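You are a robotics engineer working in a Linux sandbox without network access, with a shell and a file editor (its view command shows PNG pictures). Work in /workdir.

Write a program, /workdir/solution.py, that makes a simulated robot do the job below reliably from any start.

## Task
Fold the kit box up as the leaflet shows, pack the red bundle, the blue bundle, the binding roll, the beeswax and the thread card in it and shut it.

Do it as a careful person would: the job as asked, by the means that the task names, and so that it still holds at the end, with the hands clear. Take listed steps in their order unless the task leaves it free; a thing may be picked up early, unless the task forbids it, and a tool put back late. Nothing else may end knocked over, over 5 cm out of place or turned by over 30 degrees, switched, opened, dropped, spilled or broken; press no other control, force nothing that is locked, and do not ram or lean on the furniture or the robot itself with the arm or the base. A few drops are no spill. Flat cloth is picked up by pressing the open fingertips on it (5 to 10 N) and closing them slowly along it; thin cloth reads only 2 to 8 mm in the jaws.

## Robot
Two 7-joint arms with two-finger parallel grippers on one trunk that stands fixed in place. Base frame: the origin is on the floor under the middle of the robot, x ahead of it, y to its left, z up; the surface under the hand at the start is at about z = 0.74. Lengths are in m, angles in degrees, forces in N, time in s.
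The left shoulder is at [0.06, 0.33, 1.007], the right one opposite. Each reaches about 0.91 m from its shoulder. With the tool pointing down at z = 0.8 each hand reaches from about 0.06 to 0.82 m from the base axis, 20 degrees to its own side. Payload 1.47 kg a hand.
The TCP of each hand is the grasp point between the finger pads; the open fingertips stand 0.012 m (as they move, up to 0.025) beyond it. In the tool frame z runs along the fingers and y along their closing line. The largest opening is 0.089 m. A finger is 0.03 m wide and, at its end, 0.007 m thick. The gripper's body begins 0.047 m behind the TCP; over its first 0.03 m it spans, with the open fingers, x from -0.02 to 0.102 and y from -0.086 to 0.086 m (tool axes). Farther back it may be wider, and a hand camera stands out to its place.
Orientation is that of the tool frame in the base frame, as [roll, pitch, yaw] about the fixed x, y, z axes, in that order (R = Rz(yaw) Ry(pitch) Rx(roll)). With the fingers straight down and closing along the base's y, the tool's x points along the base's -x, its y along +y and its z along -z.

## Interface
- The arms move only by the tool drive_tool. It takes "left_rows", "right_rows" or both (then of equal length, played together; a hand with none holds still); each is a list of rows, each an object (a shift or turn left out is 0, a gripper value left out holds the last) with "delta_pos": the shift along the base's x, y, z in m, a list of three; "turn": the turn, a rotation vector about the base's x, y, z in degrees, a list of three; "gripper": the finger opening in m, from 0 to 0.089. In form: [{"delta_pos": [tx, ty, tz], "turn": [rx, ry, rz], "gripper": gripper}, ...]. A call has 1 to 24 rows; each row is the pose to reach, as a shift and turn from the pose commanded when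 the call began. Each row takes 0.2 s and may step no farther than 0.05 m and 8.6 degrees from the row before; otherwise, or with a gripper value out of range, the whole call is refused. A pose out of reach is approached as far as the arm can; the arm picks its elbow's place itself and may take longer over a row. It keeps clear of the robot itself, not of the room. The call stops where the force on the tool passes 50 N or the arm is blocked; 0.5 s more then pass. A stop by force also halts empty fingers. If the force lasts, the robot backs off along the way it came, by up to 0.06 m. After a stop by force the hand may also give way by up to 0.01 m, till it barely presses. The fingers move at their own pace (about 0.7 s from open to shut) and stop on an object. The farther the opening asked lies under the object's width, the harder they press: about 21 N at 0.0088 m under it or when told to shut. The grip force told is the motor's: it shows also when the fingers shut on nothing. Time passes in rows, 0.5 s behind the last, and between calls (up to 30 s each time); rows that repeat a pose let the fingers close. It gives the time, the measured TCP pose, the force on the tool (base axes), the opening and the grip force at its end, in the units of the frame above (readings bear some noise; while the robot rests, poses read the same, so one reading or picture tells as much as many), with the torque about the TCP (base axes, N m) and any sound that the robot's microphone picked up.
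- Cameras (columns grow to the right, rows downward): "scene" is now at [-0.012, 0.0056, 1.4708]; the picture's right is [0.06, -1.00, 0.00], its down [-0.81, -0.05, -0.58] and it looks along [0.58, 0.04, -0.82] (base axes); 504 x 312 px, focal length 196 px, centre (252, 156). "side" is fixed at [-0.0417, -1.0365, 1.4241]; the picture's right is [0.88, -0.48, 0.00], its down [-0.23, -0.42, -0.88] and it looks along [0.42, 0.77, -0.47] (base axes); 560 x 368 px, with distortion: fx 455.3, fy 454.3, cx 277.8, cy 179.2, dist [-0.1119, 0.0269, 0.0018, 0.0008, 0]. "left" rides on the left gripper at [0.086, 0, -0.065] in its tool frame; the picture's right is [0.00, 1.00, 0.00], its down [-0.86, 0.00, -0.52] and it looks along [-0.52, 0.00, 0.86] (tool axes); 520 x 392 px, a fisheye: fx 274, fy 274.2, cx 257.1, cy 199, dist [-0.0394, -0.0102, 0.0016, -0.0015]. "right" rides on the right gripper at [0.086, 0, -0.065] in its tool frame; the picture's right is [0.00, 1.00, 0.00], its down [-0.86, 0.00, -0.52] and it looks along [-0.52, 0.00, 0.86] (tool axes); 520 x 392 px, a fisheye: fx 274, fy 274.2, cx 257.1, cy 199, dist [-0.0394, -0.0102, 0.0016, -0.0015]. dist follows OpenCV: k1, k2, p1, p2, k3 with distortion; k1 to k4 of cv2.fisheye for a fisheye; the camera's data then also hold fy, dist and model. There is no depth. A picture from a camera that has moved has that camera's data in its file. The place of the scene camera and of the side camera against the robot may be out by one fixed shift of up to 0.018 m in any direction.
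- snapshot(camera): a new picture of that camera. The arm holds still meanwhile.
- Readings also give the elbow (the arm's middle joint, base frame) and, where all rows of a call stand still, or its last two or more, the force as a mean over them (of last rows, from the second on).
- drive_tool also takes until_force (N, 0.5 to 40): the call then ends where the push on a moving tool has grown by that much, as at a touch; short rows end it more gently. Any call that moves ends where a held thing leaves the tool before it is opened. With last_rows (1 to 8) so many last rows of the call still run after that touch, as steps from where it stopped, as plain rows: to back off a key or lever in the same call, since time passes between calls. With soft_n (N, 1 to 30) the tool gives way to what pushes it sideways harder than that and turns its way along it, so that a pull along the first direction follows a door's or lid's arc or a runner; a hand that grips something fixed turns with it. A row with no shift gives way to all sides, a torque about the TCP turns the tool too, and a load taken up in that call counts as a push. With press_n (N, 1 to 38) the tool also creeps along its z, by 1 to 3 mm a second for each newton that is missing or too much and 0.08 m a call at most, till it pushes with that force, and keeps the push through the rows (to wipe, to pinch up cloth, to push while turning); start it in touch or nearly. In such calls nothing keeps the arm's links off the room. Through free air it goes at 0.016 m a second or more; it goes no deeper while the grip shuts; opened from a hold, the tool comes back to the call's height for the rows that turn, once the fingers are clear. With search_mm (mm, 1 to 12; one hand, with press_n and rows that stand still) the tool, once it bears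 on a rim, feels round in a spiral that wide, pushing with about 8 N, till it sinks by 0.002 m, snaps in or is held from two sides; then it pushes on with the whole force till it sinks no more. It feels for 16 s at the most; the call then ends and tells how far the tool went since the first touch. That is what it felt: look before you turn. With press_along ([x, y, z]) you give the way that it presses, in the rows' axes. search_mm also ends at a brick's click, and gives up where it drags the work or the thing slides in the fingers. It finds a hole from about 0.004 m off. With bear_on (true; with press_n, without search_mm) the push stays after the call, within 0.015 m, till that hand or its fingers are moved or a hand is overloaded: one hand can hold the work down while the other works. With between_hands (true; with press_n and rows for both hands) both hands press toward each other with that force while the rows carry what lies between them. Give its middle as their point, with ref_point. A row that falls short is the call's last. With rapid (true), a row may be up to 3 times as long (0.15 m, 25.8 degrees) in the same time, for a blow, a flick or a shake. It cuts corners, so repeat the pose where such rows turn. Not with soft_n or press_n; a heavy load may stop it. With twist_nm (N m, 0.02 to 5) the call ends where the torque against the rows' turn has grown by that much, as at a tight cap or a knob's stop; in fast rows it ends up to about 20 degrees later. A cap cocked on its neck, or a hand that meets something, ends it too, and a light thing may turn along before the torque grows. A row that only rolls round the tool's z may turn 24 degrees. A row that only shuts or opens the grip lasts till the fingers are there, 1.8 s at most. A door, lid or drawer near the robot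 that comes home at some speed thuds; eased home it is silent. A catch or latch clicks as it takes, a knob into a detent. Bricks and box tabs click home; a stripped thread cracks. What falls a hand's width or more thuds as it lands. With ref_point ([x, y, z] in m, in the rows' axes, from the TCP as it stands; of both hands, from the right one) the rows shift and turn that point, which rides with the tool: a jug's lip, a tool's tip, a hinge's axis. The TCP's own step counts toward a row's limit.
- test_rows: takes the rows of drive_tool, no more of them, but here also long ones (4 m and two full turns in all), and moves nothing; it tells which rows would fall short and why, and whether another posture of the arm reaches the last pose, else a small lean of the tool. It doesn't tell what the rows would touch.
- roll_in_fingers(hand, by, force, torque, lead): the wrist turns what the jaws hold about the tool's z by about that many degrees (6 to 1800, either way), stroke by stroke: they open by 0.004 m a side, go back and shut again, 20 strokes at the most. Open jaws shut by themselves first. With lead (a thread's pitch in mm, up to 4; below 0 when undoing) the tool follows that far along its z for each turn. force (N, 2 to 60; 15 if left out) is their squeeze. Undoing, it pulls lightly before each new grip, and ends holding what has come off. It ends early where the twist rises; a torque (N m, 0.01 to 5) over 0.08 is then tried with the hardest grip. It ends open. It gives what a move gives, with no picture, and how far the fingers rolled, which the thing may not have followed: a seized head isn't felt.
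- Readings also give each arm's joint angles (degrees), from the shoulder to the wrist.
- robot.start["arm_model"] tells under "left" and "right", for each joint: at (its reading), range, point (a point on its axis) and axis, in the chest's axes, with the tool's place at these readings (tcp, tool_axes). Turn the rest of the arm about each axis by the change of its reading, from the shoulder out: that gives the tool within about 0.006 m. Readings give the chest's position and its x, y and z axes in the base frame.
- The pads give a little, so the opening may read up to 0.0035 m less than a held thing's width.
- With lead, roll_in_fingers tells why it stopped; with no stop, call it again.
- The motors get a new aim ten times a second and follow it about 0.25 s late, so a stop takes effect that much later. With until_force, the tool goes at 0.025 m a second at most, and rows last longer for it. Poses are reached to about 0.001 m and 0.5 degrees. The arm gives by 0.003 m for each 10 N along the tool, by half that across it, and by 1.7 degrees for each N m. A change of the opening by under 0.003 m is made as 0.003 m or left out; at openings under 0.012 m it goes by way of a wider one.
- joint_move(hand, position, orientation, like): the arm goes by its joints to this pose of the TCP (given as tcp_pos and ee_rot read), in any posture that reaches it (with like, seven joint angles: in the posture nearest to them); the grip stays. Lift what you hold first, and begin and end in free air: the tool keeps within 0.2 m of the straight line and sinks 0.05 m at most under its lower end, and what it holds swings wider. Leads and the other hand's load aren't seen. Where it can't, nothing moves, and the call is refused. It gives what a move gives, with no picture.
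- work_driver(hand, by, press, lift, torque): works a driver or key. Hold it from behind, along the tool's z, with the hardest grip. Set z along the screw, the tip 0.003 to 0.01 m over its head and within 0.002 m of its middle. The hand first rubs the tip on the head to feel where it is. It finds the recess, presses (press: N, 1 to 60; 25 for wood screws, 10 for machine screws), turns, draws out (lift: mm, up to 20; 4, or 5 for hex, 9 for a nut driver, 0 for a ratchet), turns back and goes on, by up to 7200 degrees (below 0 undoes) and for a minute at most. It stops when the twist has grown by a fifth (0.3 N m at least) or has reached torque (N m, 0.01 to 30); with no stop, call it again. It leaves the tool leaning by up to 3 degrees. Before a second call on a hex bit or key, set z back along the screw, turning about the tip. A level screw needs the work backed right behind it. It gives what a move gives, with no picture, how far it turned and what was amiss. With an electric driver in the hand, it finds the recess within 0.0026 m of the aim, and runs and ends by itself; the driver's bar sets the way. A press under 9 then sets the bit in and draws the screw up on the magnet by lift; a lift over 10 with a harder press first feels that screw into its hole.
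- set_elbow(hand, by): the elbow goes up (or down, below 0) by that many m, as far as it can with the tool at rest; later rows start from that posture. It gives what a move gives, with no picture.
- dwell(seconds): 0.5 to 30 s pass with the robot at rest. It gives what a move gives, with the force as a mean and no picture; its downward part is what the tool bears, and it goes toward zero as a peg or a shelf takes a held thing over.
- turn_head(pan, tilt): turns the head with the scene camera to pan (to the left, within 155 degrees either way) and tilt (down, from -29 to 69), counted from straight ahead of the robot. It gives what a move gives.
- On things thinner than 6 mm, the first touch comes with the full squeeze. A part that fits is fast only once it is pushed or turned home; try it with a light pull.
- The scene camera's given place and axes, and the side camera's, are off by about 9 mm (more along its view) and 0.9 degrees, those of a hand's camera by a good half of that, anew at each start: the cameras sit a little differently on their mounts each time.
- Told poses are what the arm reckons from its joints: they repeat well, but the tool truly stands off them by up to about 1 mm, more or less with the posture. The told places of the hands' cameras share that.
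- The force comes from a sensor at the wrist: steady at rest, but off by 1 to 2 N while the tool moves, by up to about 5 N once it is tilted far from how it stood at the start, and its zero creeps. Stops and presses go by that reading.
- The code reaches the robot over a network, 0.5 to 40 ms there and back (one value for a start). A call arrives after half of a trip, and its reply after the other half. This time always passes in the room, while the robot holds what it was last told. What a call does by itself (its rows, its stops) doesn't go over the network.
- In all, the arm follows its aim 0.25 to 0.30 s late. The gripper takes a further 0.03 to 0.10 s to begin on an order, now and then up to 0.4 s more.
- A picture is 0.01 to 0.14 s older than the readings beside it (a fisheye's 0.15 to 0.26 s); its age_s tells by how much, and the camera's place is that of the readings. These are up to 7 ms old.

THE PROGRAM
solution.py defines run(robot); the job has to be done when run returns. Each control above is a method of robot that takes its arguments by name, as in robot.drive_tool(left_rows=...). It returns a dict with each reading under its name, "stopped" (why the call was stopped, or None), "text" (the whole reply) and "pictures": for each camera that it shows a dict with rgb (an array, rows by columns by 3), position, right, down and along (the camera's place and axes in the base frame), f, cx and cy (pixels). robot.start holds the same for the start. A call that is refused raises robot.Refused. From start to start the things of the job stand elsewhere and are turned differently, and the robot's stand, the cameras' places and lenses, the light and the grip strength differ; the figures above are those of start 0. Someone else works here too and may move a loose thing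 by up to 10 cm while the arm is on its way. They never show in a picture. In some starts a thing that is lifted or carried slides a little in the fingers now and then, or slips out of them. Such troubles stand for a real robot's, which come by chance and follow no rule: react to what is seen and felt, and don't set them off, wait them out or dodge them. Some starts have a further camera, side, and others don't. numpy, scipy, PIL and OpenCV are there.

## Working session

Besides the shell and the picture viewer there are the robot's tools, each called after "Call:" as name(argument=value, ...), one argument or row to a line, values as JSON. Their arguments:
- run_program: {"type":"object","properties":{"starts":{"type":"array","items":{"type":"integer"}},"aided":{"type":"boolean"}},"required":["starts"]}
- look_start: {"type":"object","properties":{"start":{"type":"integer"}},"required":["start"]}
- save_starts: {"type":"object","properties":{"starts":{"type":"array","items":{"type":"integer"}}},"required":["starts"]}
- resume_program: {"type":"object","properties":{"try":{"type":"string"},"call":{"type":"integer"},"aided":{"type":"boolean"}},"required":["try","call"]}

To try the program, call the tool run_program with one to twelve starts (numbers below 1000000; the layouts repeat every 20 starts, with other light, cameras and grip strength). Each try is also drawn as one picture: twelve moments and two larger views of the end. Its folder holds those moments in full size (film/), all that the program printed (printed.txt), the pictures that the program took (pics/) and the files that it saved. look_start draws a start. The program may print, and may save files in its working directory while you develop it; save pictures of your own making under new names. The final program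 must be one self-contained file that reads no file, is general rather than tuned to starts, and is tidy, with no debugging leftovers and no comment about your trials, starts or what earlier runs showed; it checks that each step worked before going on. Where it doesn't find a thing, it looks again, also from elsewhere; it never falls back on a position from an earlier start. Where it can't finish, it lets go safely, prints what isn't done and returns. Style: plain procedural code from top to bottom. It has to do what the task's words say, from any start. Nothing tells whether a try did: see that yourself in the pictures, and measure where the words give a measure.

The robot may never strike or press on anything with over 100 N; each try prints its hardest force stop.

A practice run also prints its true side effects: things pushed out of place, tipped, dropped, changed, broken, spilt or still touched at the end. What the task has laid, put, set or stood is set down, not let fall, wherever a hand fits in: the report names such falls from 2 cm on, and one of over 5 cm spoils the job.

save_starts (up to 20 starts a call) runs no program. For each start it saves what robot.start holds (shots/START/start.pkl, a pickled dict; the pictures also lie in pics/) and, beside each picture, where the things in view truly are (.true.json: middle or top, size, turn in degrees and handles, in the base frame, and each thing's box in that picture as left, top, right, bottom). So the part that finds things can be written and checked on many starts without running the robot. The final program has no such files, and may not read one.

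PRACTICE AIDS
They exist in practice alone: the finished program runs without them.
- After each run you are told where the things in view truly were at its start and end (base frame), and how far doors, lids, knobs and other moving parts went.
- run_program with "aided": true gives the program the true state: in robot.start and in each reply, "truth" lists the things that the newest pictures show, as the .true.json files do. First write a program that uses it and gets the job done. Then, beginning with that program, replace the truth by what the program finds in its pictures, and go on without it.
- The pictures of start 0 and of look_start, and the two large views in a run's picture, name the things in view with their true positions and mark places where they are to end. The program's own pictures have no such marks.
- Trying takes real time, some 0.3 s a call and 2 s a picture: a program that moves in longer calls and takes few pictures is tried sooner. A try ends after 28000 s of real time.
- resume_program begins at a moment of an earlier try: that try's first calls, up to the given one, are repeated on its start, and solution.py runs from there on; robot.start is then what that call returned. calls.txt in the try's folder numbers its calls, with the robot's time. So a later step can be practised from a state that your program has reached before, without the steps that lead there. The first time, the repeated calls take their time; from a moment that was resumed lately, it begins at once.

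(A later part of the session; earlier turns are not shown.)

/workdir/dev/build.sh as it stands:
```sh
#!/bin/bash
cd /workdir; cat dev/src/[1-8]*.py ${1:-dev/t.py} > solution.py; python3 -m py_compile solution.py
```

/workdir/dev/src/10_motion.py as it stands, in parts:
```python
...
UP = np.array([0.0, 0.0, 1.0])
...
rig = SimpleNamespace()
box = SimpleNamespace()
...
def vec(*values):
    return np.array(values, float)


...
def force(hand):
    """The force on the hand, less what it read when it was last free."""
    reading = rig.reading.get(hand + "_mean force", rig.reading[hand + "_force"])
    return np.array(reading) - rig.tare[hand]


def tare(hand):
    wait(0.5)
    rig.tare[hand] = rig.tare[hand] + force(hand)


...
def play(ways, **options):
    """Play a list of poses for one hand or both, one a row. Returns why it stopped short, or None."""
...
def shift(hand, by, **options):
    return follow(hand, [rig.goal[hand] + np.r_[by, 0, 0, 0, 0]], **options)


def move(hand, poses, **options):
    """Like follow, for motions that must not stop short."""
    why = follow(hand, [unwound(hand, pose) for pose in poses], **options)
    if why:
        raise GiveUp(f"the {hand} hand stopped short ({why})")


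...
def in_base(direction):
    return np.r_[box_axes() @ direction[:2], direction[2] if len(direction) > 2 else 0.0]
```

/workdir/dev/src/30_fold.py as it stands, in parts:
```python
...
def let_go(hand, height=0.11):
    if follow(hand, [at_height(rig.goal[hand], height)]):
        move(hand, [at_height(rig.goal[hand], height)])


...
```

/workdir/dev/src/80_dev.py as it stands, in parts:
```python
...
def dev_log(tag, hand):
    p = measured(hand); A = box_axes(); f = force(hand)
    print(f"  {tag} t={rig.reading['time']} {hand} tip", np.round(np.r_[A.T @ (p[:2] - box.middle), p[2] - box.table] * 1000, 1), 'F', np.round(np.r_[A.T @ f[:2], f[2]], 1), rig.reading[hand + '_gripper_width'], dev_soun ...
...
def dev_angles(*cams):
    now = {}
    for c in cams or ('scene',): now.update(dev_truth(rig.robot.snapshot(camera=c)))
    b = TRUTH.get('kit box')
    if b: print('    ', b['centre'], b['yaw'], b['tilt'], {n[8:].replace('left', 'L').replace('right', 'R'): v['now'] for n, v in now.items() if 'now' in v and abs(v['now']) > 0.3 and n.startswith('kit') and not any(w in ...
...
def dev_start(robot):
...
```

```bash
cd /workdir && cat dev/src/10_motion.py
```

```text
import math
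from types import SimpleNamespace

import cv2
import numpy as np
from scipy.ndimage import map_coordinates
from scipy.optimize import least_squares
from scipy.spatial.transform import Rotation

HANDS = ("left", "right")
SHOULDER = {"left": np.array([0.06, 0.33]), "right": np.array([0.06, -0.33])}
WIDE = 0.089            # largest opening of the fingers
FINGER = 0.007          # thickness of a fingertip
UP = np.array([0.0, 0.0, 1.0])

# What is known of the robot and the box; filled in by run().
rig = SimpleNamespace()
box = SimpleNamespace()


class GiveUp(Exception):
    """A step did not work and cannot be put right."""


# ---------------------------------------------------------------- small maths

def vec(*values):
    return np.array(values, float)


def sin(degrees):
    return np.sin(np.radians(degrees))


def cos(degrees):
    return np.cos(np.radians(degrees))


def wrap(degrees, period=360.0):
    return (degrees + period / 2) % period - period / 2


def heading(direction):
    return math.degrees(math.atan2(direction[1], direction[0]))


def toward(degrees):
    return vec(cos(degrees), sin(degrees))


def turned(rotation_vector):
    return Rotation.from_rotvec(rotation_vector, degrees=True).as_matrix()


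def turn_of(matrix):
    return Rotation.from_matrix(matrix).as_rotvec(degrees=True)


# ---------------------------------------------------------------- moving the hands
# A hand's pose is seven numbers: the point midway between the fingertips' ends (x, y, z),
# the heading of its camera side, the lean of the hand's top toward x and y, and the opening.

def finger_reach(opening):
    """How far the fingertips stand beyond the TCP."""
    return math.sqrt(0.055 ** 2 - ((opening - 0.018) / 2) ** 2) - 0.0296


def tool_frame(pose):
    axes = turned([-pose[5], pose[4], 0]) @ turned([0, 0, pose[3]]) @ np.diag([1.0, -1.0, -1.0])
    return pose[:3] - axes[:, 2] * finger_reach(pose[6]), axes


def unwound(hand, pose):
    """The same pose with its heading counted within the wrist's range."""
    pose = np.array(pose, float)
    outward = heading(pose[:2] - SHOULDER[hand])
    pose[3] = outward + wrap(pose[3] - outward)
    return pose


def measured(hand):
    """The hand's pose by the latest readings."""
    axes = Rotation.from_euler("xyz", rig.reading[hand + "_ee_rot"], degrees=True).as_matrix()
    tilt = math.degrees(math.acos(min(1.0, -axes[2, 2])))
    lean = tilt * toward(heading(-axes[:, 2]))
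    bearing = heading(turned([lean[1], -lean[0], 0]) @ axes[:, 0])
    opening = rig.goal[hand][6]
    tip = np.array(rig.reading[hand + "_tcp_pos"]) + axes[:, 2] * finger_reach(opening)
    return np.r_[tip, rig.goal[hand][3] + wrap(bearing - rig.goal[hand][3]), lean, opening]


def force(hand):
    """The force on the hand, less what it read when it was last free."""
    reading = rig.reading.get(hand + "_mean force", rig.reading[hand + "_force"])
    return np.array(reading) - rig.tare[hand]


def tare(hand):
    wait(0.5)
    rig.tare[hand] = rig.tare[hand] + force(hand)


def wait(seconds):
    rig.reading = rig.robot.dwell(seconds=seconds)


def play(ways, **options):
    """Play a list of poses for one hand or both, one a row. Returns why it stopped short, or None."""
    for first in range(0, max(map(len, ways.values())), 24):
        rows = {}
        for hand, way in ways.items():
            p0, r0 = tool_frame(rig.goal[hand])
            rows[hand + "_rows"] = batch = []
            for pose in way[first:first + 24]:
                p1, r1 = tool_frame(pose)
                batch.append({"delta_pos": (p1 - p0).tolist(), "turn": turn_of(r1 @ r0.T).tolist()})
                if pose[6] != rig.goal[hand][6]:
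                    batch[-1]["gripper"] = float(np.clip(pose[6], 0, WIDE))
                rig.goal[hand] = pose
        rig.reading = rig.robot.drive_tool(**rows, **options)
        why = rig.reading["stopped"] or ("out of reach" if "out of reach" in rig.reading["text"] else None)
        if why or "press_n" in options:
            for hand in ways:
                rig.goal[hand] = measured(hand)
        if why:
            dev_why(why)
            return why
    return None


def follow(hand, poses, step=0.04, spin=8.0, **options):
    """Take the hand through the poses. Returns why it stopped short, or None."""
    way, last = [], rig.goal[hand]
    for pose in poses:
        swing = abs(pose[3] - last[3]) + np.linalg.norm(pose[4:6] - last[4:6])
        span = max(np.linalg.norm(tool_frame(pose)[0] - tool_frame(last)[0]), np.linalg.norm(pose[:3] - last[:3]))
        count = max(1, math.ceil(max(span / step, swing / spin) - 1e-6))
        way += [last + (pose - last) * k / count for k in range(1, count)] + [pose]
        last = pose
    return play({hand: way}, **options)


def shift(hand, by, **options):
    return follow(hand, [rig.goal[hand] + np.r_[by, 0, 0, 0, 0]], **options)


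def move(hand, poses, **options):
    """Like follow, for motions that must not stop short."""
    why = follow(hand, [unwound(hand, pose) for pose in poses], **options)
    if why:
        raise GiveUp(f"the {hand} hand stopped short ({why})")


def at_height(pose, height):
    return np.r_[pose[:2], box.table + height, pose[3:]]


def raise_elbow(hand):
    """Bring the elbow back up if it has swung in toward the other arm."""
    way = rig.goal[hand][:2] - SHOULDER[hand]
    elbow = np.array(rig.reading[hand + "_elbow"][:2]) - SHOULDER[hand]
    inward = (way[0] * elbow[1] - way[1] * elbow[0]) / np.linalg.norm(way) * (1 if hand == "right" else -1)
    if inward > 0.03:
        rig.reading = rig.robot.set_elbow(hand=hand, by=0.15)


def travel(hand, pose, height=0.11):
    """Go up to a clear height above the table, across, and down to the pose."""
    here = rig.goal[hand]
    way = [at_height(here, height)] if here[2] < box.table + height else []
    move(hand, way + [at_height(pose, max(height, pose[2] - box.table))])
    raise_elbow(hand)
    rig.goal[hand] = measured(hand)
    move(hand, [pose])
    rig.goal[hand] = measured(hand)


def touch_down(hand, depth, push=3.0):
    """Lower the hand until it touches something. Returns whether it did."""
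    tare(hand)
    start = rig.goal[hand]
    touched = shift(hand, -depth * UP, until_force=push)
    rig.goal[hand] = np.r_[start[:2], rig.goal[hand][2], start[3:]]
    return bool(touched)


def bear_down(hand, push):
    """Press straight down with this force and keep pressing."""
    ease = np.zeros(3)
    for _ in range(3):
        pose = rig.goal[hand] + np.r_[ease, 0, 0, 0, 0]
        follow(hand, [pose] * 5, press_n=push, press_along=[0, 0, -1], bear_on=True)
        ease = force(hand) * vec(0.0003, 0.0003, 0)
        if np.linalg.norm(ease) < 0.0008 and force(hand)[2] > 0.8 * push:
            return


# ---------------------------------------------------------------- the box's own frame
# u runs away from the robot along the front crease, v toward the front wall, and heights count
# from the table. With the lid on the left the frame is a mirror image and the hands change roles.

def box_axes():
    return np.c_[toward(box.turn), box.mirror * toward(box.turn + 90)]


def at(place, bearing, lean=(0, 0), opening=0.0):
    """A hand's pose, given in the box's frame."""
    axes = box_axes()
    return np.r_[box.middle + axes @ place[:2], box.table + place[2],
                 box.turn + box.mirror * bearing, axes @ lean, opening]


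def in_base(direction):
    return np.r_[box_axes() @ direction[:2], direction[2] if len(direction) > 2 else 0.0]
```

```bash
cd /workdir && cat dev/src/30_fold.py && cat dev/src/80_dev.py && cat dev/t.py && ls dev dev/src runs
```

```text
# ---------------------------------------------------------------- folding
BOARD = 0.003


def hold(hand, place, bearing, lean, push=32.0, opening=0.0):
    """Pin the card to the table with the fingertips."""
    travel(hand, at(np.r_[place, 0.009], bearing, lean, opening))
    tare(hand)
    bear_down(hand, push)


def let_go(hand, height=0.11):
    if follow(hand, [at_height(rig.goal[hand], height)]):
        move(hand, [at_height(rig.goal[hand], height)])


def edge_pose(edge, out, bearing, lean, opening=0.0):
    """The pose that has the leading edge of the fingertips at `edge`, the hand leaning along `out`."""
    half = FINGER + opening / 2
    return at(edge + half * np.r_[cos(lean) * out, -sin(lean)], bearing, lean * out, opening)


def on_panel(hinge, out, radius, angle, proud=0.0):
    """A point of a panel that lay along `out` and is folded by `angle`, `proud` of its middle plane on the outer side."""
    return np.r_[hinge + out * (radius * cos(angle) + proud * sin(angle)),
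                 BOARD / 2 + radius * sin(angle) - proud * cos(angle)]


def pry_up(hand, hinge, out, length, bearing, push=18.0, top=60):
    """Raise a flat panel by pressing on its cut edge and carrying that edge along its arc."""
    inward = -in_base(out)
    press = dict(press_n=push, press_along=inward.tolist())

    def arc(angles, start=0):
        return [rig.goal[hand] + np.r_[length * (inward * (cos(start) - cos(a)) + UP * (sin(a) - sin(start))), 0, 0, 0, 0]
                for a in angles]
    travel(hand, edge_pose(np.r_[hinge + out * (length + 0.006), 0.008], out, bearing, -2))
    if not touch_down(hand, 0.016):
        raise GiveUp("found no table beside the card")
    shift(hand, 0.002 * inward - 0.002 * UP)
    for _ in range(6):
        felt = force(hand)
        dev_log("preload", hand)
        if -felt @ inward > 0.88 * push and 0.5 < felt[2] < 6.0:
            break
        nudge = inward * np.clip((push + felt @ inward) * 0.0003, 0, 0.004) + UP * np.clip((felt[2] - 3.5) * 0.0003, -0.001, 0.0015)
        play({hand: [rig.goal[hand] + np.r_[nudge * min(1, k / 3), 0, 0, 0, 0] for k in range(1, 7)]}, **press)
    play({hand: arc(np.linspace(0, 32, 17)[1:])}, **press)
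    dev_log("lifted", hand); dev_log("   other", HANDS[hand == "left"]); dev_angles(hand)
    angle = math.degrees(math.asin(np.clip((rig.goal[hand][2] - box.table) / length, 0, 1)))
    way = arc(np.linspace(angle, top, 7)[1:], angle)
    move(hand, way)
    dev_log("pried", hand); dev_angles(hand)
    raised = np.linalg.norm(force(hand)) > 4.0
    move(hand, [way[k] - np.r_[inward * gap, 0, 0, 0, 0] for k, gap in ((4, 0.005), (2, 0.012), (0, 0.02))])
    rig.goal[hand] = measured(hand)
    return raised


def overfold(hand, hinge, out, length, bearing, angle, seconds=8.0):
    """Push a half-raised panel over to `angle` and hold it there, so that it springs back to upright."""
    def pose(a):
        overlap = 0.007 * np.clip((a - 30) / 40, 0, 1)
        edge = on_panel(hinge, out, length - overlap, a, BOARD / 2) - UP * (0.007 - overlap)
        return edge_pose(edge, out, bearing, np.interp(a, (30, 110), (2, 20)))
    first = pose(18)
    first[2] = max(first[2], box.table + 0.004)
    outside = first + np.r_[in_base(out) * 0.008, 0, 0, 0, 0]
    move(hand, [np.r_[outside[:2], rig.goal[hand][2], outside[3:]], outside])
    tare(hand)
    move(hand, [first] + [pose(a) for a in np.linspace(30, angle, 20)])
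    wait(seconds)
    dev_log("overfolded", hand); dev_angles(hand)
    folded = np.linalg.norm(force(hand)) > 2.0
    move(hand, [pose(a) for a in np.linspace(angle, 95, 5)] + [pose(95) + np.r_[in_base(out) * 0.015 + 0.02 * UP, 0, 0, 0, 0]])
    return folded


def own_side(hand):
    """+1 for the hand on the front wall's side of the box, -1 for the other."""
    return 1 if hand == box.front_hand else -1


def drag_blank(middle, turn):
    """Slide the flat blank to a new place with the fingertips of both hands."""
    spots = {box.front_hand: vec(0, 0.17, 0.009), box.lid_hand: vec(0, -0.26, 0.009)}
    for hand, spot in spots.items():
        travel(hand, at(spot, -90 * own_side(hand), opening=0.06))
        tare(hand)
    play({hand: [rig.goal[hand]] * 6 for hand in spots}, press_n=10)
    for hand in spots: dev_log("drag", hand)
    start, now = np.r_[box.middle, box.turn], np.r_[middle, turn]
    count = math.ceil((np.linalg.norm(middle - box.middle) + 0.005 * abs(turn - box.turn)) / 0.006) + 1
    ways = {hand: [] for hand in spots}
    for place in np.linspace(start, now, count + 1)[1:]:
        box.middle, box.turn = place[:2], place[2]
        for hand, spot in spots.items():
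            ways[hand].append(at_height(at(spot, -90 * own_side(hand), opening=0.06), rig.goal[hand][2] - box.table))
    play(ways, press_n=10)
    for hand in spots: dev_log("dragged", hand)
    play({hand: [at_height(rig.goal[hand], height) for height in (0.02, 0.05, 0.08, 0.11)] for hand in spots})


def fold_side(pusher, holder, side):
    out, hinge = vec(side, 0), vec(side * 0.0915, 0)
    bearing = {box.front_hand: -90, box.lid_hand: 90}
    own = own_side(holder)
    hold(holder, vec(-side * 0.028, own * 0.012), bearing[holder], vec(-14 * side, 16 * own))
    dev_locate()
    pry_up(pusher, hinge, out, 0.0485, bearing[pusher])
    dev_locate()
    overfold(pusher, hinge, out, 0.0485, bearing[pusher], 156)
    dev_angles(pusher)


def fold_ear(hand, side, end, bearing, angle=155):
    """Sweep an ear in round its hinge at the side wall's end."""
    hinge = vec(side * 0.093, end * 0.0932)

    def pose(a, gap=0.0):
        along, inward = vec(-side * sin(a), end * cos(a)), vec(-side * cos(a), -end * sin(a))
        half = 0.015 * abs(inward @ toward(bearing)) + FINGER * abs(inward @ toward(bearing + 90))
        return at(np.r_[hinge + 0.038 * along - inward * (half + BOARD / 2 + gap), 0.012], bearing, -10 * inward)
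    travel(hand, pose(-25, 0.008))
    tare(hand)
    move(hand, [pose(a) for a in np.linspace(-15, angle, 18)])
    wait(5)
    dev_log("ear", hand); dev_angles(hand)
    move(hand, [pose(angle - 20), at_height(pose(angle - 50), 0.03), at_height(pose(angle - 70), 0.06)])


def roll_front():
    hand, holder = box.front_hand, box.lid_hand
    out, hinge = vec(0, 1), vec(0, 0.0966)
    hold(holder, vec(0, -0.05), 90, (0, -20)); dev_locate()
    pry_up(hand, vec(0, 0.148), out, 0.05, 0, top=65)
    dev_angles(hand)


def roll_front2():
    hand, holder = box.front_hand, box.lid_hand
    out, hinge = vec(0, 1), vec(0, 0.0966)
    dev_locate()
    lean, opening = 25, 0.042

    def pushing(v, z, gap=opening):
        return edge_pose(vec(0.04, v, z), out, 0, lean, gap)

    def raising(a):
        bend, reach, drop = (np.interp(a, (0, 15, 40), values) for values in ((31, 50, 52), (0.0467, 0.043, 0.037), (0.011, 0.007, 0)))
        top = on_panel(hinge, out, 0.0547, a)
        return pushing(top[1] + reach * cos(a + bend), top[2] + reach * sin(a + bend) - drop, np.interp(a, (25, 80), (0, opening)))
    way = [raising(a) for a in (0, 2, 4, 7, 10, 15, *np.linspace(20, 90, 12))]
    outside = way[0] + np.r_[in_base(out) * 0.015, 0, 0, 0, 0]
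    move(hand, [np.r_[outside[:2], box.table + 0.04, outside[3:]], outside])
    tare(hand)
    move(hand, way)
    dev_log('up', hand); dev_angles(hand)
    move(hand, [pushing(0.0966 - 0.040 * sin(a) + 0.0015 * cos(a), 0.0495 + 0.040 * cos(a) + 0.0015 * sin(a)) for a in np.linspace(55, 90, 5)])

    def squeezing(a):
        tilt = lean * (1 - a / 90)
        inner = vec(0.0899 - 0.030 * cos(a) - 0.0015 * sin(a), 0.0515 - 0.030 * sin(a) + 0.0015 * cos(a))
        gap = (0.0985 - inner[0]) / cos(tilt)
        return at(np.r_[0.04, inner + gap / 2 * vec(cos(tilt), -sin(tilt))], 0, (0, tilt), gap)
    move(hand, [squeezing(a) for a in np.linspace(3, 90, 24)])
    last = squeezing(90); last[6] = 0.0
    move(hand, [last] * 3)
    dev_log('squeezed', hand); dev_angles(hand)
    slack = at(vec(0.04, 0.0985 - 0.015, 0.022), 0, opening=0.03)
    move(hand, [last + (slack - last) * k / 4 for k in range(1, 5)])
    dev_log('slack', hand); dev_angles(hand)
    travel(holder, at(vec(-0.06, 0.093, 0.064), 90, (-28, 0)), 0.075)
    dev_log('above', holder)
    tare(holder)
    for push in (10, 20, 28):
        ease = (force(holder) - in_base(vec(0, 3))) * vec(0.0003, 0.0003, 0)
        play({holder: [rig.goal[holder] + np.r_[ease, 0, 0, 0, 0]] * 8}, press_n=push, press_along=in_base(vec(-0.1, -0.3, -1)).tolist(), bear_on=True)
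        dev_log('press', holder); dev_log('', hand); dev_angles(hand)
    for k in range(1, 5):
        move(hand, [slack + (last - slack) * k / 4] * 2)
        dev_log('shut', hand); dev_log('', holder); dev_angles(hand)
    move(hand, [last] * 4)
    dev_log('shut', hand); dev_angles(hand, holder); print(rig.reading['text'][-400:])
    last[6] = 0.03
    move(hand, [last] * 4); dev_log('open', hand); dev_angles(hand)
    let_go(holder); dev_angles(hand, holder)
    let_go(hand); dev_angles(hand, holder)


np.set_printoptions(precision=4, suppress=True, linewidth=200)
TRUTH = {}; HIDE = []
FLAT = {'front wall': (0, 0.1208), 'wall top': (0, 0.1482), 'inner wall': (0, 0.1751), 'back wall': (0, -0.1208), 'lid': (0, -0.2362), 'lid flap': (0, -0.3474)}
def dev_truth(reply):
    now = {t['name']: t for t in reply.get('truth') or []}
    TRUTH.update(now); return now
def dev_log(tag, hand):
    p = measured(hand); A = box_axes(); f = force(hand)
    print(f"  {tag} t={rig.reading['time']} {hand} tip", np.round(np.r_[A.T @ (p[:2] - box.middle), p[2] - box.table] * 1000, 1), 'F', np.round(np.r_[A.T @ f[:2], f[2]], 1), rig.reading[hand + '_gripper_width'], dev_sound())
def dev_sound():
    return ' '.join(l for l in rig.reading['text'].split('\n') if any(w in l for w in ('sound', 'click', 'thud', 'heard')))
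def dev_angles(*cams):
    now = {}
    for c in cams or ('scene',): now.update(dev_truth(rig.robot.snapshot(camera=c)))
    b = TRUTH.get('kit box')
    if b: print('    ', b['centre'], b['yaw'], b['tilt'], {n[8:].replace('left', 'L').replace('right', 'R'): v['now'] for n, v in now.items() if 'now' in v and abs(v['now']) > 0.3 and n.startswith('kit') and not any(w in n for w in HIDE)})
def dev_locate(reply=None):
    now = dev_truth(reply or rig.robot.snapshot(camera='scene'))
    if 'kit box' not in now: now = dev_truth(rig.robot.snapshot(camera='side'))
    b = TRUTH['kit box']; box.middle = vec(*b['centre'][:2]); box.table = 0.74
    box.mirror = 1 if abs(b['yaw']) > 90 else -1
    box.turn = wrap(b['yaw'] + (180 if box.mirror > 0 else 0))
    box.front_hand, box.lid_hand = HANDS[::box.mirror]
    ax = [v['axis'] for n, v in now.items() if 'axis' in v and any(n == 'kit box ' + k for k in FLAT)]
    far = [(vec(*now['kit box ' + k]['centre'][:2]) - box.middle, v[1]) for k, v in FLAT.items() if 'kit box ' + k in now]
    if far:
        d = sum(p * (p @ box_axes()[:, 1]) for p, w in far); t = wrap(heading(d) - 90 * box.mirror)
        if abs(wrap(t - box.turn)) < 1.0: box.turn += np.clip(wrap(t - box.turn), -0.5, 0.5)
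def dev_start(robot):
    rig.robot, rig.reading = robot, robot.start
    rig.tare = {h: np.zeros(3) for h in HANDS}; rig.goal = {}
    for h in HANDS:
        w = robot.start[h + '_gripper_width']
        rig.goal[h] = vec(0, 0, 0, 0, 0, 0, WIDE if w > 0.088 else 0.0 if w < 0.001 else w)
        p = unwound(h, measured(h)); j7 = robot.start[h + '_joint angles'][6]
        rel = p[3] - heading(p[:2] - SHOULDER[h]); want = j7 if h == 'left' else -j7
        p[3] += 360 * round((want - rel) / 360)
        rig.goal[h] = p
    dev_locate()
def dev_why(why):
    if 'as much as was asked' not in why:
        print('   !!', rig.reading['time'], why[:100], [l for l in rig.reading['text'].split('\n') if 'out of reach' in l])
def dev_test(poses, say=''):
    rows = {}
    for hand, pose in poses.items():
        p0, r0 = tool_frame(rig.goal[hand]); p1, r1 = tool_frame(unwound(hand, pose))
        rows[hand + '_rows'] = [dict(delta_pos=(p1-p0).tolist(), turn=turn_of(r1@r0.T).tolist())]
    t = rig.robot.test_rows(**rows)['text']
    import re
    print(say, 'OK' if 'every row' in t else re.findall(r'\(row 1: (.*?); (short by [\d.]+)', t) or t[:200])
def run(robot):
    dev_start(robot); HIDE.append('back ear')
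    hand, holder = box.front_hand, box.lid_hand
    last = rig.goal[hand].copy()
    for w in (0.022, 0.016, 0.012, 0, 0):
        last = last.copy(); last[6] = w
        move(hand, [last] * 4); dev_log('shut', hand); dev_log('', holder); dev_angles(hand)
    last = last.copy(); last[6] = 0.03
    move(hand, [last] * 4); dev_log('open', hand); dev_angles(hand)
    let_go(holder); dev_angles(hand, holder)
    let_go(hand); dev_angles(hand, holder)
dev:
base.py
build.sh
e1.py
e2.py
fit0.py
mosaic.npy
p.sh
src
t.py
view.py

dev/src:
10_motion.py
30_fold.py
80_dev.py

runs:
002_start0
003_start10
004_start10
005_start10
006_start10
007_start10
008_start10
009_start10
010_start10
011_start9
012_start9
013_start9
014_start9
015_start9
016_start9
017_start9
018_start9
019_start9
020_start9
021_start9
022_start9
023_start9
024_start9
025_start9
026_start9
027_start9
028_start9
```

```bash
cd /workdir && cat runs/028_start9/printed.txt | cut -c1-260; ls runs/028_start9/pics | tail; cat runs/023_start9/printed.txt | cut -c1-260 | tail -40; sed -n '200,215p' runs/023_start9/calls.txt | cut -c1-200
```

```text
  shut t=291.9 left tip [40.  91.6 21.6] F [-0.2 -1.7  0.2] 0.0228 
   t=291.9 right tip [-61.3  84.2  51. ] F [-0.1 -2.8 28.5] 0.0 
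     [0.449, 0.098, 0.742] 178.0 0 {'L front ear': 89.5, 'wall top': 88.6, 'inner wall': 73.9, 'front wall': 88.6, 'R front ear': 89.5, 'R side': 89.1, 'L side': 89.1}
  shut t=293.4 left tip [40.  91.9 21.9] F [ 0.6 -2.   0.2] 0.0184 
   t=293.4 right tip [-61.2  84.6  51. ] F [ 0.2 -1.7 28.1] 0.0 
     [0.45, 0.1, 0.742] 178.0 0 {'L front ear': 89.5, 'wall top': 88.6, 'inner wall': 73.9, 'front wall': 88.6, 'R front ear': 89.5, 'R side': 89.1, 'L side': 89.1}
  shut t=295.0 left tip [39.9 92.  21.8] F [ 0.4 -2.2  1.6] 0.018 
   t=295.0 right tip [-61.2  84.6  51. ] F [ 0.3 -1.  27.9] 0.0 
     [0.451, 0.1, 0.742] 179.0 0 {'L front ear': 89.5, 'wall top': 88.3, 'inner wall': 74.4, 'front wall': 88.6, 'R front ear': 89.5, 'R side': 89.1, 'L side': 89.1}
  shut t=296.6 left tip [39.9 92.3 22.4] F [0.3 0.9 2.5] 0.0176 
   t=296.6 right tip [-61.2  84.5  51.2] F [ 0.3 -1.  28. ] 0.0 
     [0.451, 0.1, 0.741] 179.0 0 {'L front ear': 89.5, 'wall top': 86.8, 'inner wall': 76.7, 'front wall': 88.6, 'R front ear': 89.5, 'R side': 88.9, 'L side': 88.9}
  shut t=297.9 left tip [39.9 92.3 22.4] F [0.4 2.  2.5] 0.0176 
   t=297.9 right tip [-61.3  84.6  51.2] F [ 0.2 -1.  28.1] 0.0 
     [0.451, 0.1, 0.741] 179.0 0 {'L front ear': 89.5, 'wall top': 86.3, 'inner wall': 77.3, 'front wall': 88.6, 'R front ear': 89.5, 'R side': 88.9, 'L side': 88.9}
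  open t=299.4 left tip [39.7 92.1 21.6] F [-0.6  0.2  0.2] 0.0296 
     [0.451, 0.1, 0.742] 179.0 0 {'L front ear': 89.5, 'wall top': 86.4, 'inner wall': 77.2, 'front wall': 88.6, 'R front ear': 89.5, 'R side': 88.9, 'L side': 88.9}
     [0.45, 0.101, 0.742] 179.0 0 {'L front ear': 89.4, 'wall top': 69.1, 'inner wall': 82.0, 'front wall': 87.3, 'R front ear': 89.4, 'L side': 88.5, 'R side': 88.6}
     [0.453, 0.097, 0.742] 178.0 0 {'R front ear': 87.9, 'inner wall': 68.6, 'wall top': 48.3, 'L front ear': 85.8, 'R side': 86.8, 'front wall': 52.6, 'L side': 86.6}
257_left.json
257_left.png
259_left.json
259_left.png
260_right.json
260_right.png
262_left.json
262_left.png
263_right.json
263_right.png
  raise t=257.6 left tip [  0.3 192.2  21.9] F [ 0.6  1.2 -0.1] 0.0 
     [0.451, 0.096, 0.741] 179.0 0 {'inner wall': 32.4, 'wall top': 1.4, 'front wall': 2.0, 'R side': 82.2, 'L side': 81.2, 'L front ear': 88.3}
  raise t=258.8 left tip [  0.6 173.4  44.7] F [ 0.7  1.4 -0.8] 0.0 
     [0.451, 0.096, 0.741] 179.0 0 {'inner wall': 49.0, 'wall top': 6.8, 'front wall': 9.6, 'R side': 82.2, 'L side': 81.2, 'L front ear': 88.3}
  raise t=260.4 left tip [  0.7 155.7  62.9] F [-0.6  1.9 -0.8] 0.0056 
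     [0.451, 0.096, 0.741] 179.0 0 {'inner wall': 53.2, 'wall top': 8.9, 'front wall': 24.6, 'R side': 82.2, 'L side': 81.2, 'L front ear': 88.3}
  raise t=261.6 left tip [  0.2 137.4  73.4] F [-0.3  2.1 -0.1] 0.0208 
     [0.451, 0.096, 0.741] 179.0 0 {'inner wall': 56.1, 'wall top': 9.2, 'front wall': 39.7, 'L front ear': 88.3, 'R front ear': 90.3, 'R side': 82.2}
  raise t=262.7 left tip [  0.2 117.   74.8] F [0.1 2.  1.4] 0.0352 
     [0.451, 0.096, 0.741] 179.0 0 {'inner wall': 60.0, 'wall top': 10.1, 'front wall': 55.1, 'L front ear': 88.3, 'R front ear': 90.3, 'R side': 82.2}
  raise t=263.9 left tip [ 0.5 93.  67.9] F [0.4 1.5 1.8] 0.0424 
     [0.452, 0.096, 0.741] 179.0 0 {'inner wall': 60.4, 'wall top': 10.7, 'front wall': 77.5, 'L front ear': 88.3, 'R front ear': 90.3, 'R side': 82.2}
  up t=263.9 left tip [ 0.5 93.  67.9] F [0.4 1.5 1.8] 0.0424 
     [0.452, 0.096, 0.741] 179.0 0 {'inner wall': 60.1, 'wall top': 10.6, 'front wall': 77.9, 'L front ear': 88.3, 'R front ear': 90.3, 'R side': 82.2}
  over t=265.4 left tip [ 0.6 81.3 40.8] F [0.7 0.7 3. ] 0.0424 
     [0.452, 0.096, 0.741] 179.0 0 {'wall top': 12.2, 'inner wall': 93.0, 'front wall': 84.2, 'L front ear': 88.4, 'R front ear': 90.3, 'R side': 82.2}
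  squeeze 10 t=266.4 left tip [ 0.5 78.3 40. ] F [-0.4  2.   4.4] 0.0408 
     [0.452, 0.096, 0.741] 179.0 0 {'wall top': 10.2, 'inner wall': 94.0, 'front wall': 89.2, 'L front ear': 89.5, 'R front ear': 90.3, 'R side': 82.2}
  squeeze 20 t=267.9 left tip [ 0.8 78.6 36.1] F [-0.3  1.4  4.6] 0.0388 
     [0.452, 0.096, 0.741] 179.0 0 {'wall top': 10.2, 'inner wall': 101.5, 'front wall': 90.3, 'L front ear': 90.8, 'R front ear': 90.7, 'R side': 82.2}
  squeeze 30 t=269.3 left tip [ 1.  79.7 33.7] F [-1.1  0.6  6.6] 0.0368 
     [0.452, 0.096, 0.741] 179.0 0 {'wall top': 10.2, 'inner wall': 107.1, 'front wall': 90.3, 'L front ear': 90.4, 'R front ear': 90.6, 'R side': 82.2}
  squeeze 40 t=270.3 left tip [ 0.6 80.2 32.5] F [-2.9  0.8 10.5] 0.0352 
     [0.452, 0.096, 0.741] 179.0 0 {'wall top': 11.5, 'inner wall': 110.2, 'front wall': 90.0, 'L front ear': 90.0, 'R front ear': 90.0, 'R side': 82.5}
  squeeze 50 t=271.2 left tip [ 0.8 81.3 31.2] F [-4.5 -0.2 14. ] 0.0332 
     [0.452, 0.096, 0.741] 179.0 0 {'wall top': 13.4, 'inner wall': 113.2, 'front wall': 89.6, 'L front ear': 89.5, 'R front ear': 89.6, 'R side': 83.1}
  squeeze 60 t=272.2 left tip [ 1.  82.1 29.8] F [-4.7 -1.3 15. ] 0.0308 
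     [0.452, 0.096, 0.741] 179.0 0 {'wall top': 15.7, 'inner wall': 115.9, 'front wall': 89.7, 'L front ear': 89.5, 'R front ear': 89.6, 'R side': 83.7}
  squeeze 70 t=273.7 left tip [ 1.3 84.8 28. ] F [-4.7 -1.2 16. ] 0.026 
     [0.452, 0.096, 0.741] 179.0 0 {'wall top': 23.0, 'inner wall': 118.3, 'front wall': 89.6, 'L front ear': 89.6, 'R front ear': 89.6, 'R side': 84.9}
  squeeze 80 t=275.3 left tip [ 1.4 87.5 25.4] F [-3.9 -0.3 13. ] 0.0204 
     [0.452, 0.096, 0.741] 179.0 0 {'wall top': 31.8, 'inner wall': 121.5, 'front wall': 89.9, 'L front ear': 89.6, 'R front ear': 89.6, 'R side': 86.2}
  shut t=277.6 left tip [ 1.2 92.9 21.2] F [-1.4 -1.5  6.9] 0.0096 
     [0.452, 0.096, 0.741] 179.0 0 {'wall top': 54.2, 'inner wall': 123.9, 'front wall': 90.7, 'L front ear': 90.0, 'R front ear': 90.0, 'R side': 87.4}
     [0.452, 0.096, 0.741] 179.0 0 {'inner wall': 71.7, 'wall top': 24.3, 'R side': 86.7, 'L side': 84.4, 'front wall': 51.6, 'L front ear': 88.4}
200 270.3 s drive_tool
201 270.3 s snapshot
202 271.2 s drive_tool
203 271.2 s snapshot
204 272.2 s drive_tool
205 272.2 s snapshot
206 273.7 s drive_tool
207 273.7 s snapshot
208 275.3 s drive_tool
209 275.3 s snapshot
210 277.6 s drive_tool
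211 277.6 s snapshot
212 277.6 s snapshot
213 279.1 s drive_tool
214 280.5 s drive_tool
215 280.5 s snapshot
```

View /workdir/runs/028_start9/film.png

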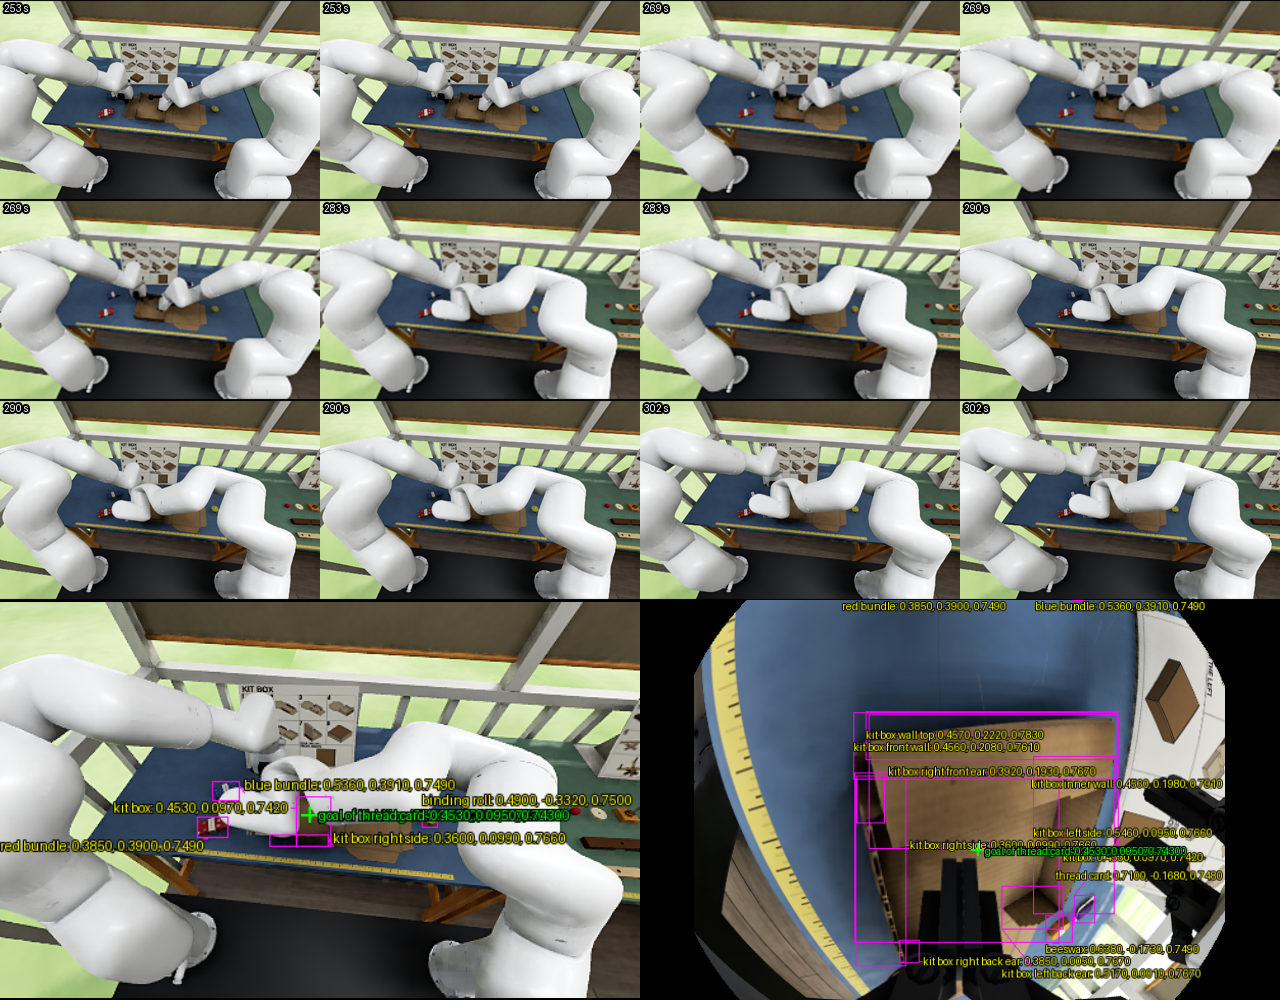

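```bash
cd /workdir && cat > dev/t.py <<'EOF'
def run(robot):
    dev_start(robot); HIDE.append('back ear')
    hand, holder = box.front_hand, box.lid_hand
    move(holder, [rig.goal[holder] + np.r_[in_base(vec(0, 0.006, 0.012)), 0, 0, 0, 0]] * 3); tare(holder)
    dev_log('lifted', holder); dev_angles(hand)
    last = rig.goal[hand].copy()
    for w in (0.022, 0.016, 0.012, 0, 0):
        last = last.copy(); last[6] = w
        move(hand, [last] * 4); dev_log('shut', hand); dev_angles(hand)
    print(rig.reading['text'][-600:])
    for push in (10, 20, 30):
        ease = (force(holder) - in_base(vec(0, 3))) * vec(0.0003, 0.0003, 0)
        play({holder: [rig.goal[holder] + np.r_[ease, 0, 0, 0, 0]] * 8}, press_n=push, press_along=in_base(vec(-0.1, -0.3, -1)).tolist(), bear_on=True)
        dev_log('press', holder); dev_log('', hand); dev_angles(hand)
    for k in range(3):
        shift(hand, -0.003 * UP); dev_log('drag', hand); dev_log('', holder); dev_angles(hand)
    last = rig.goal[hand].copy(); last[6] = 0.03
    move(hand, [last] * 4); dev_log('open', hand); dev_angles(hand)
    let_go(holder); dev_angles(hand, holder)
    let_go(hand); dev_angles(hand, holder)
EOF
dev/build.sh
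```

```text
(no output)
```

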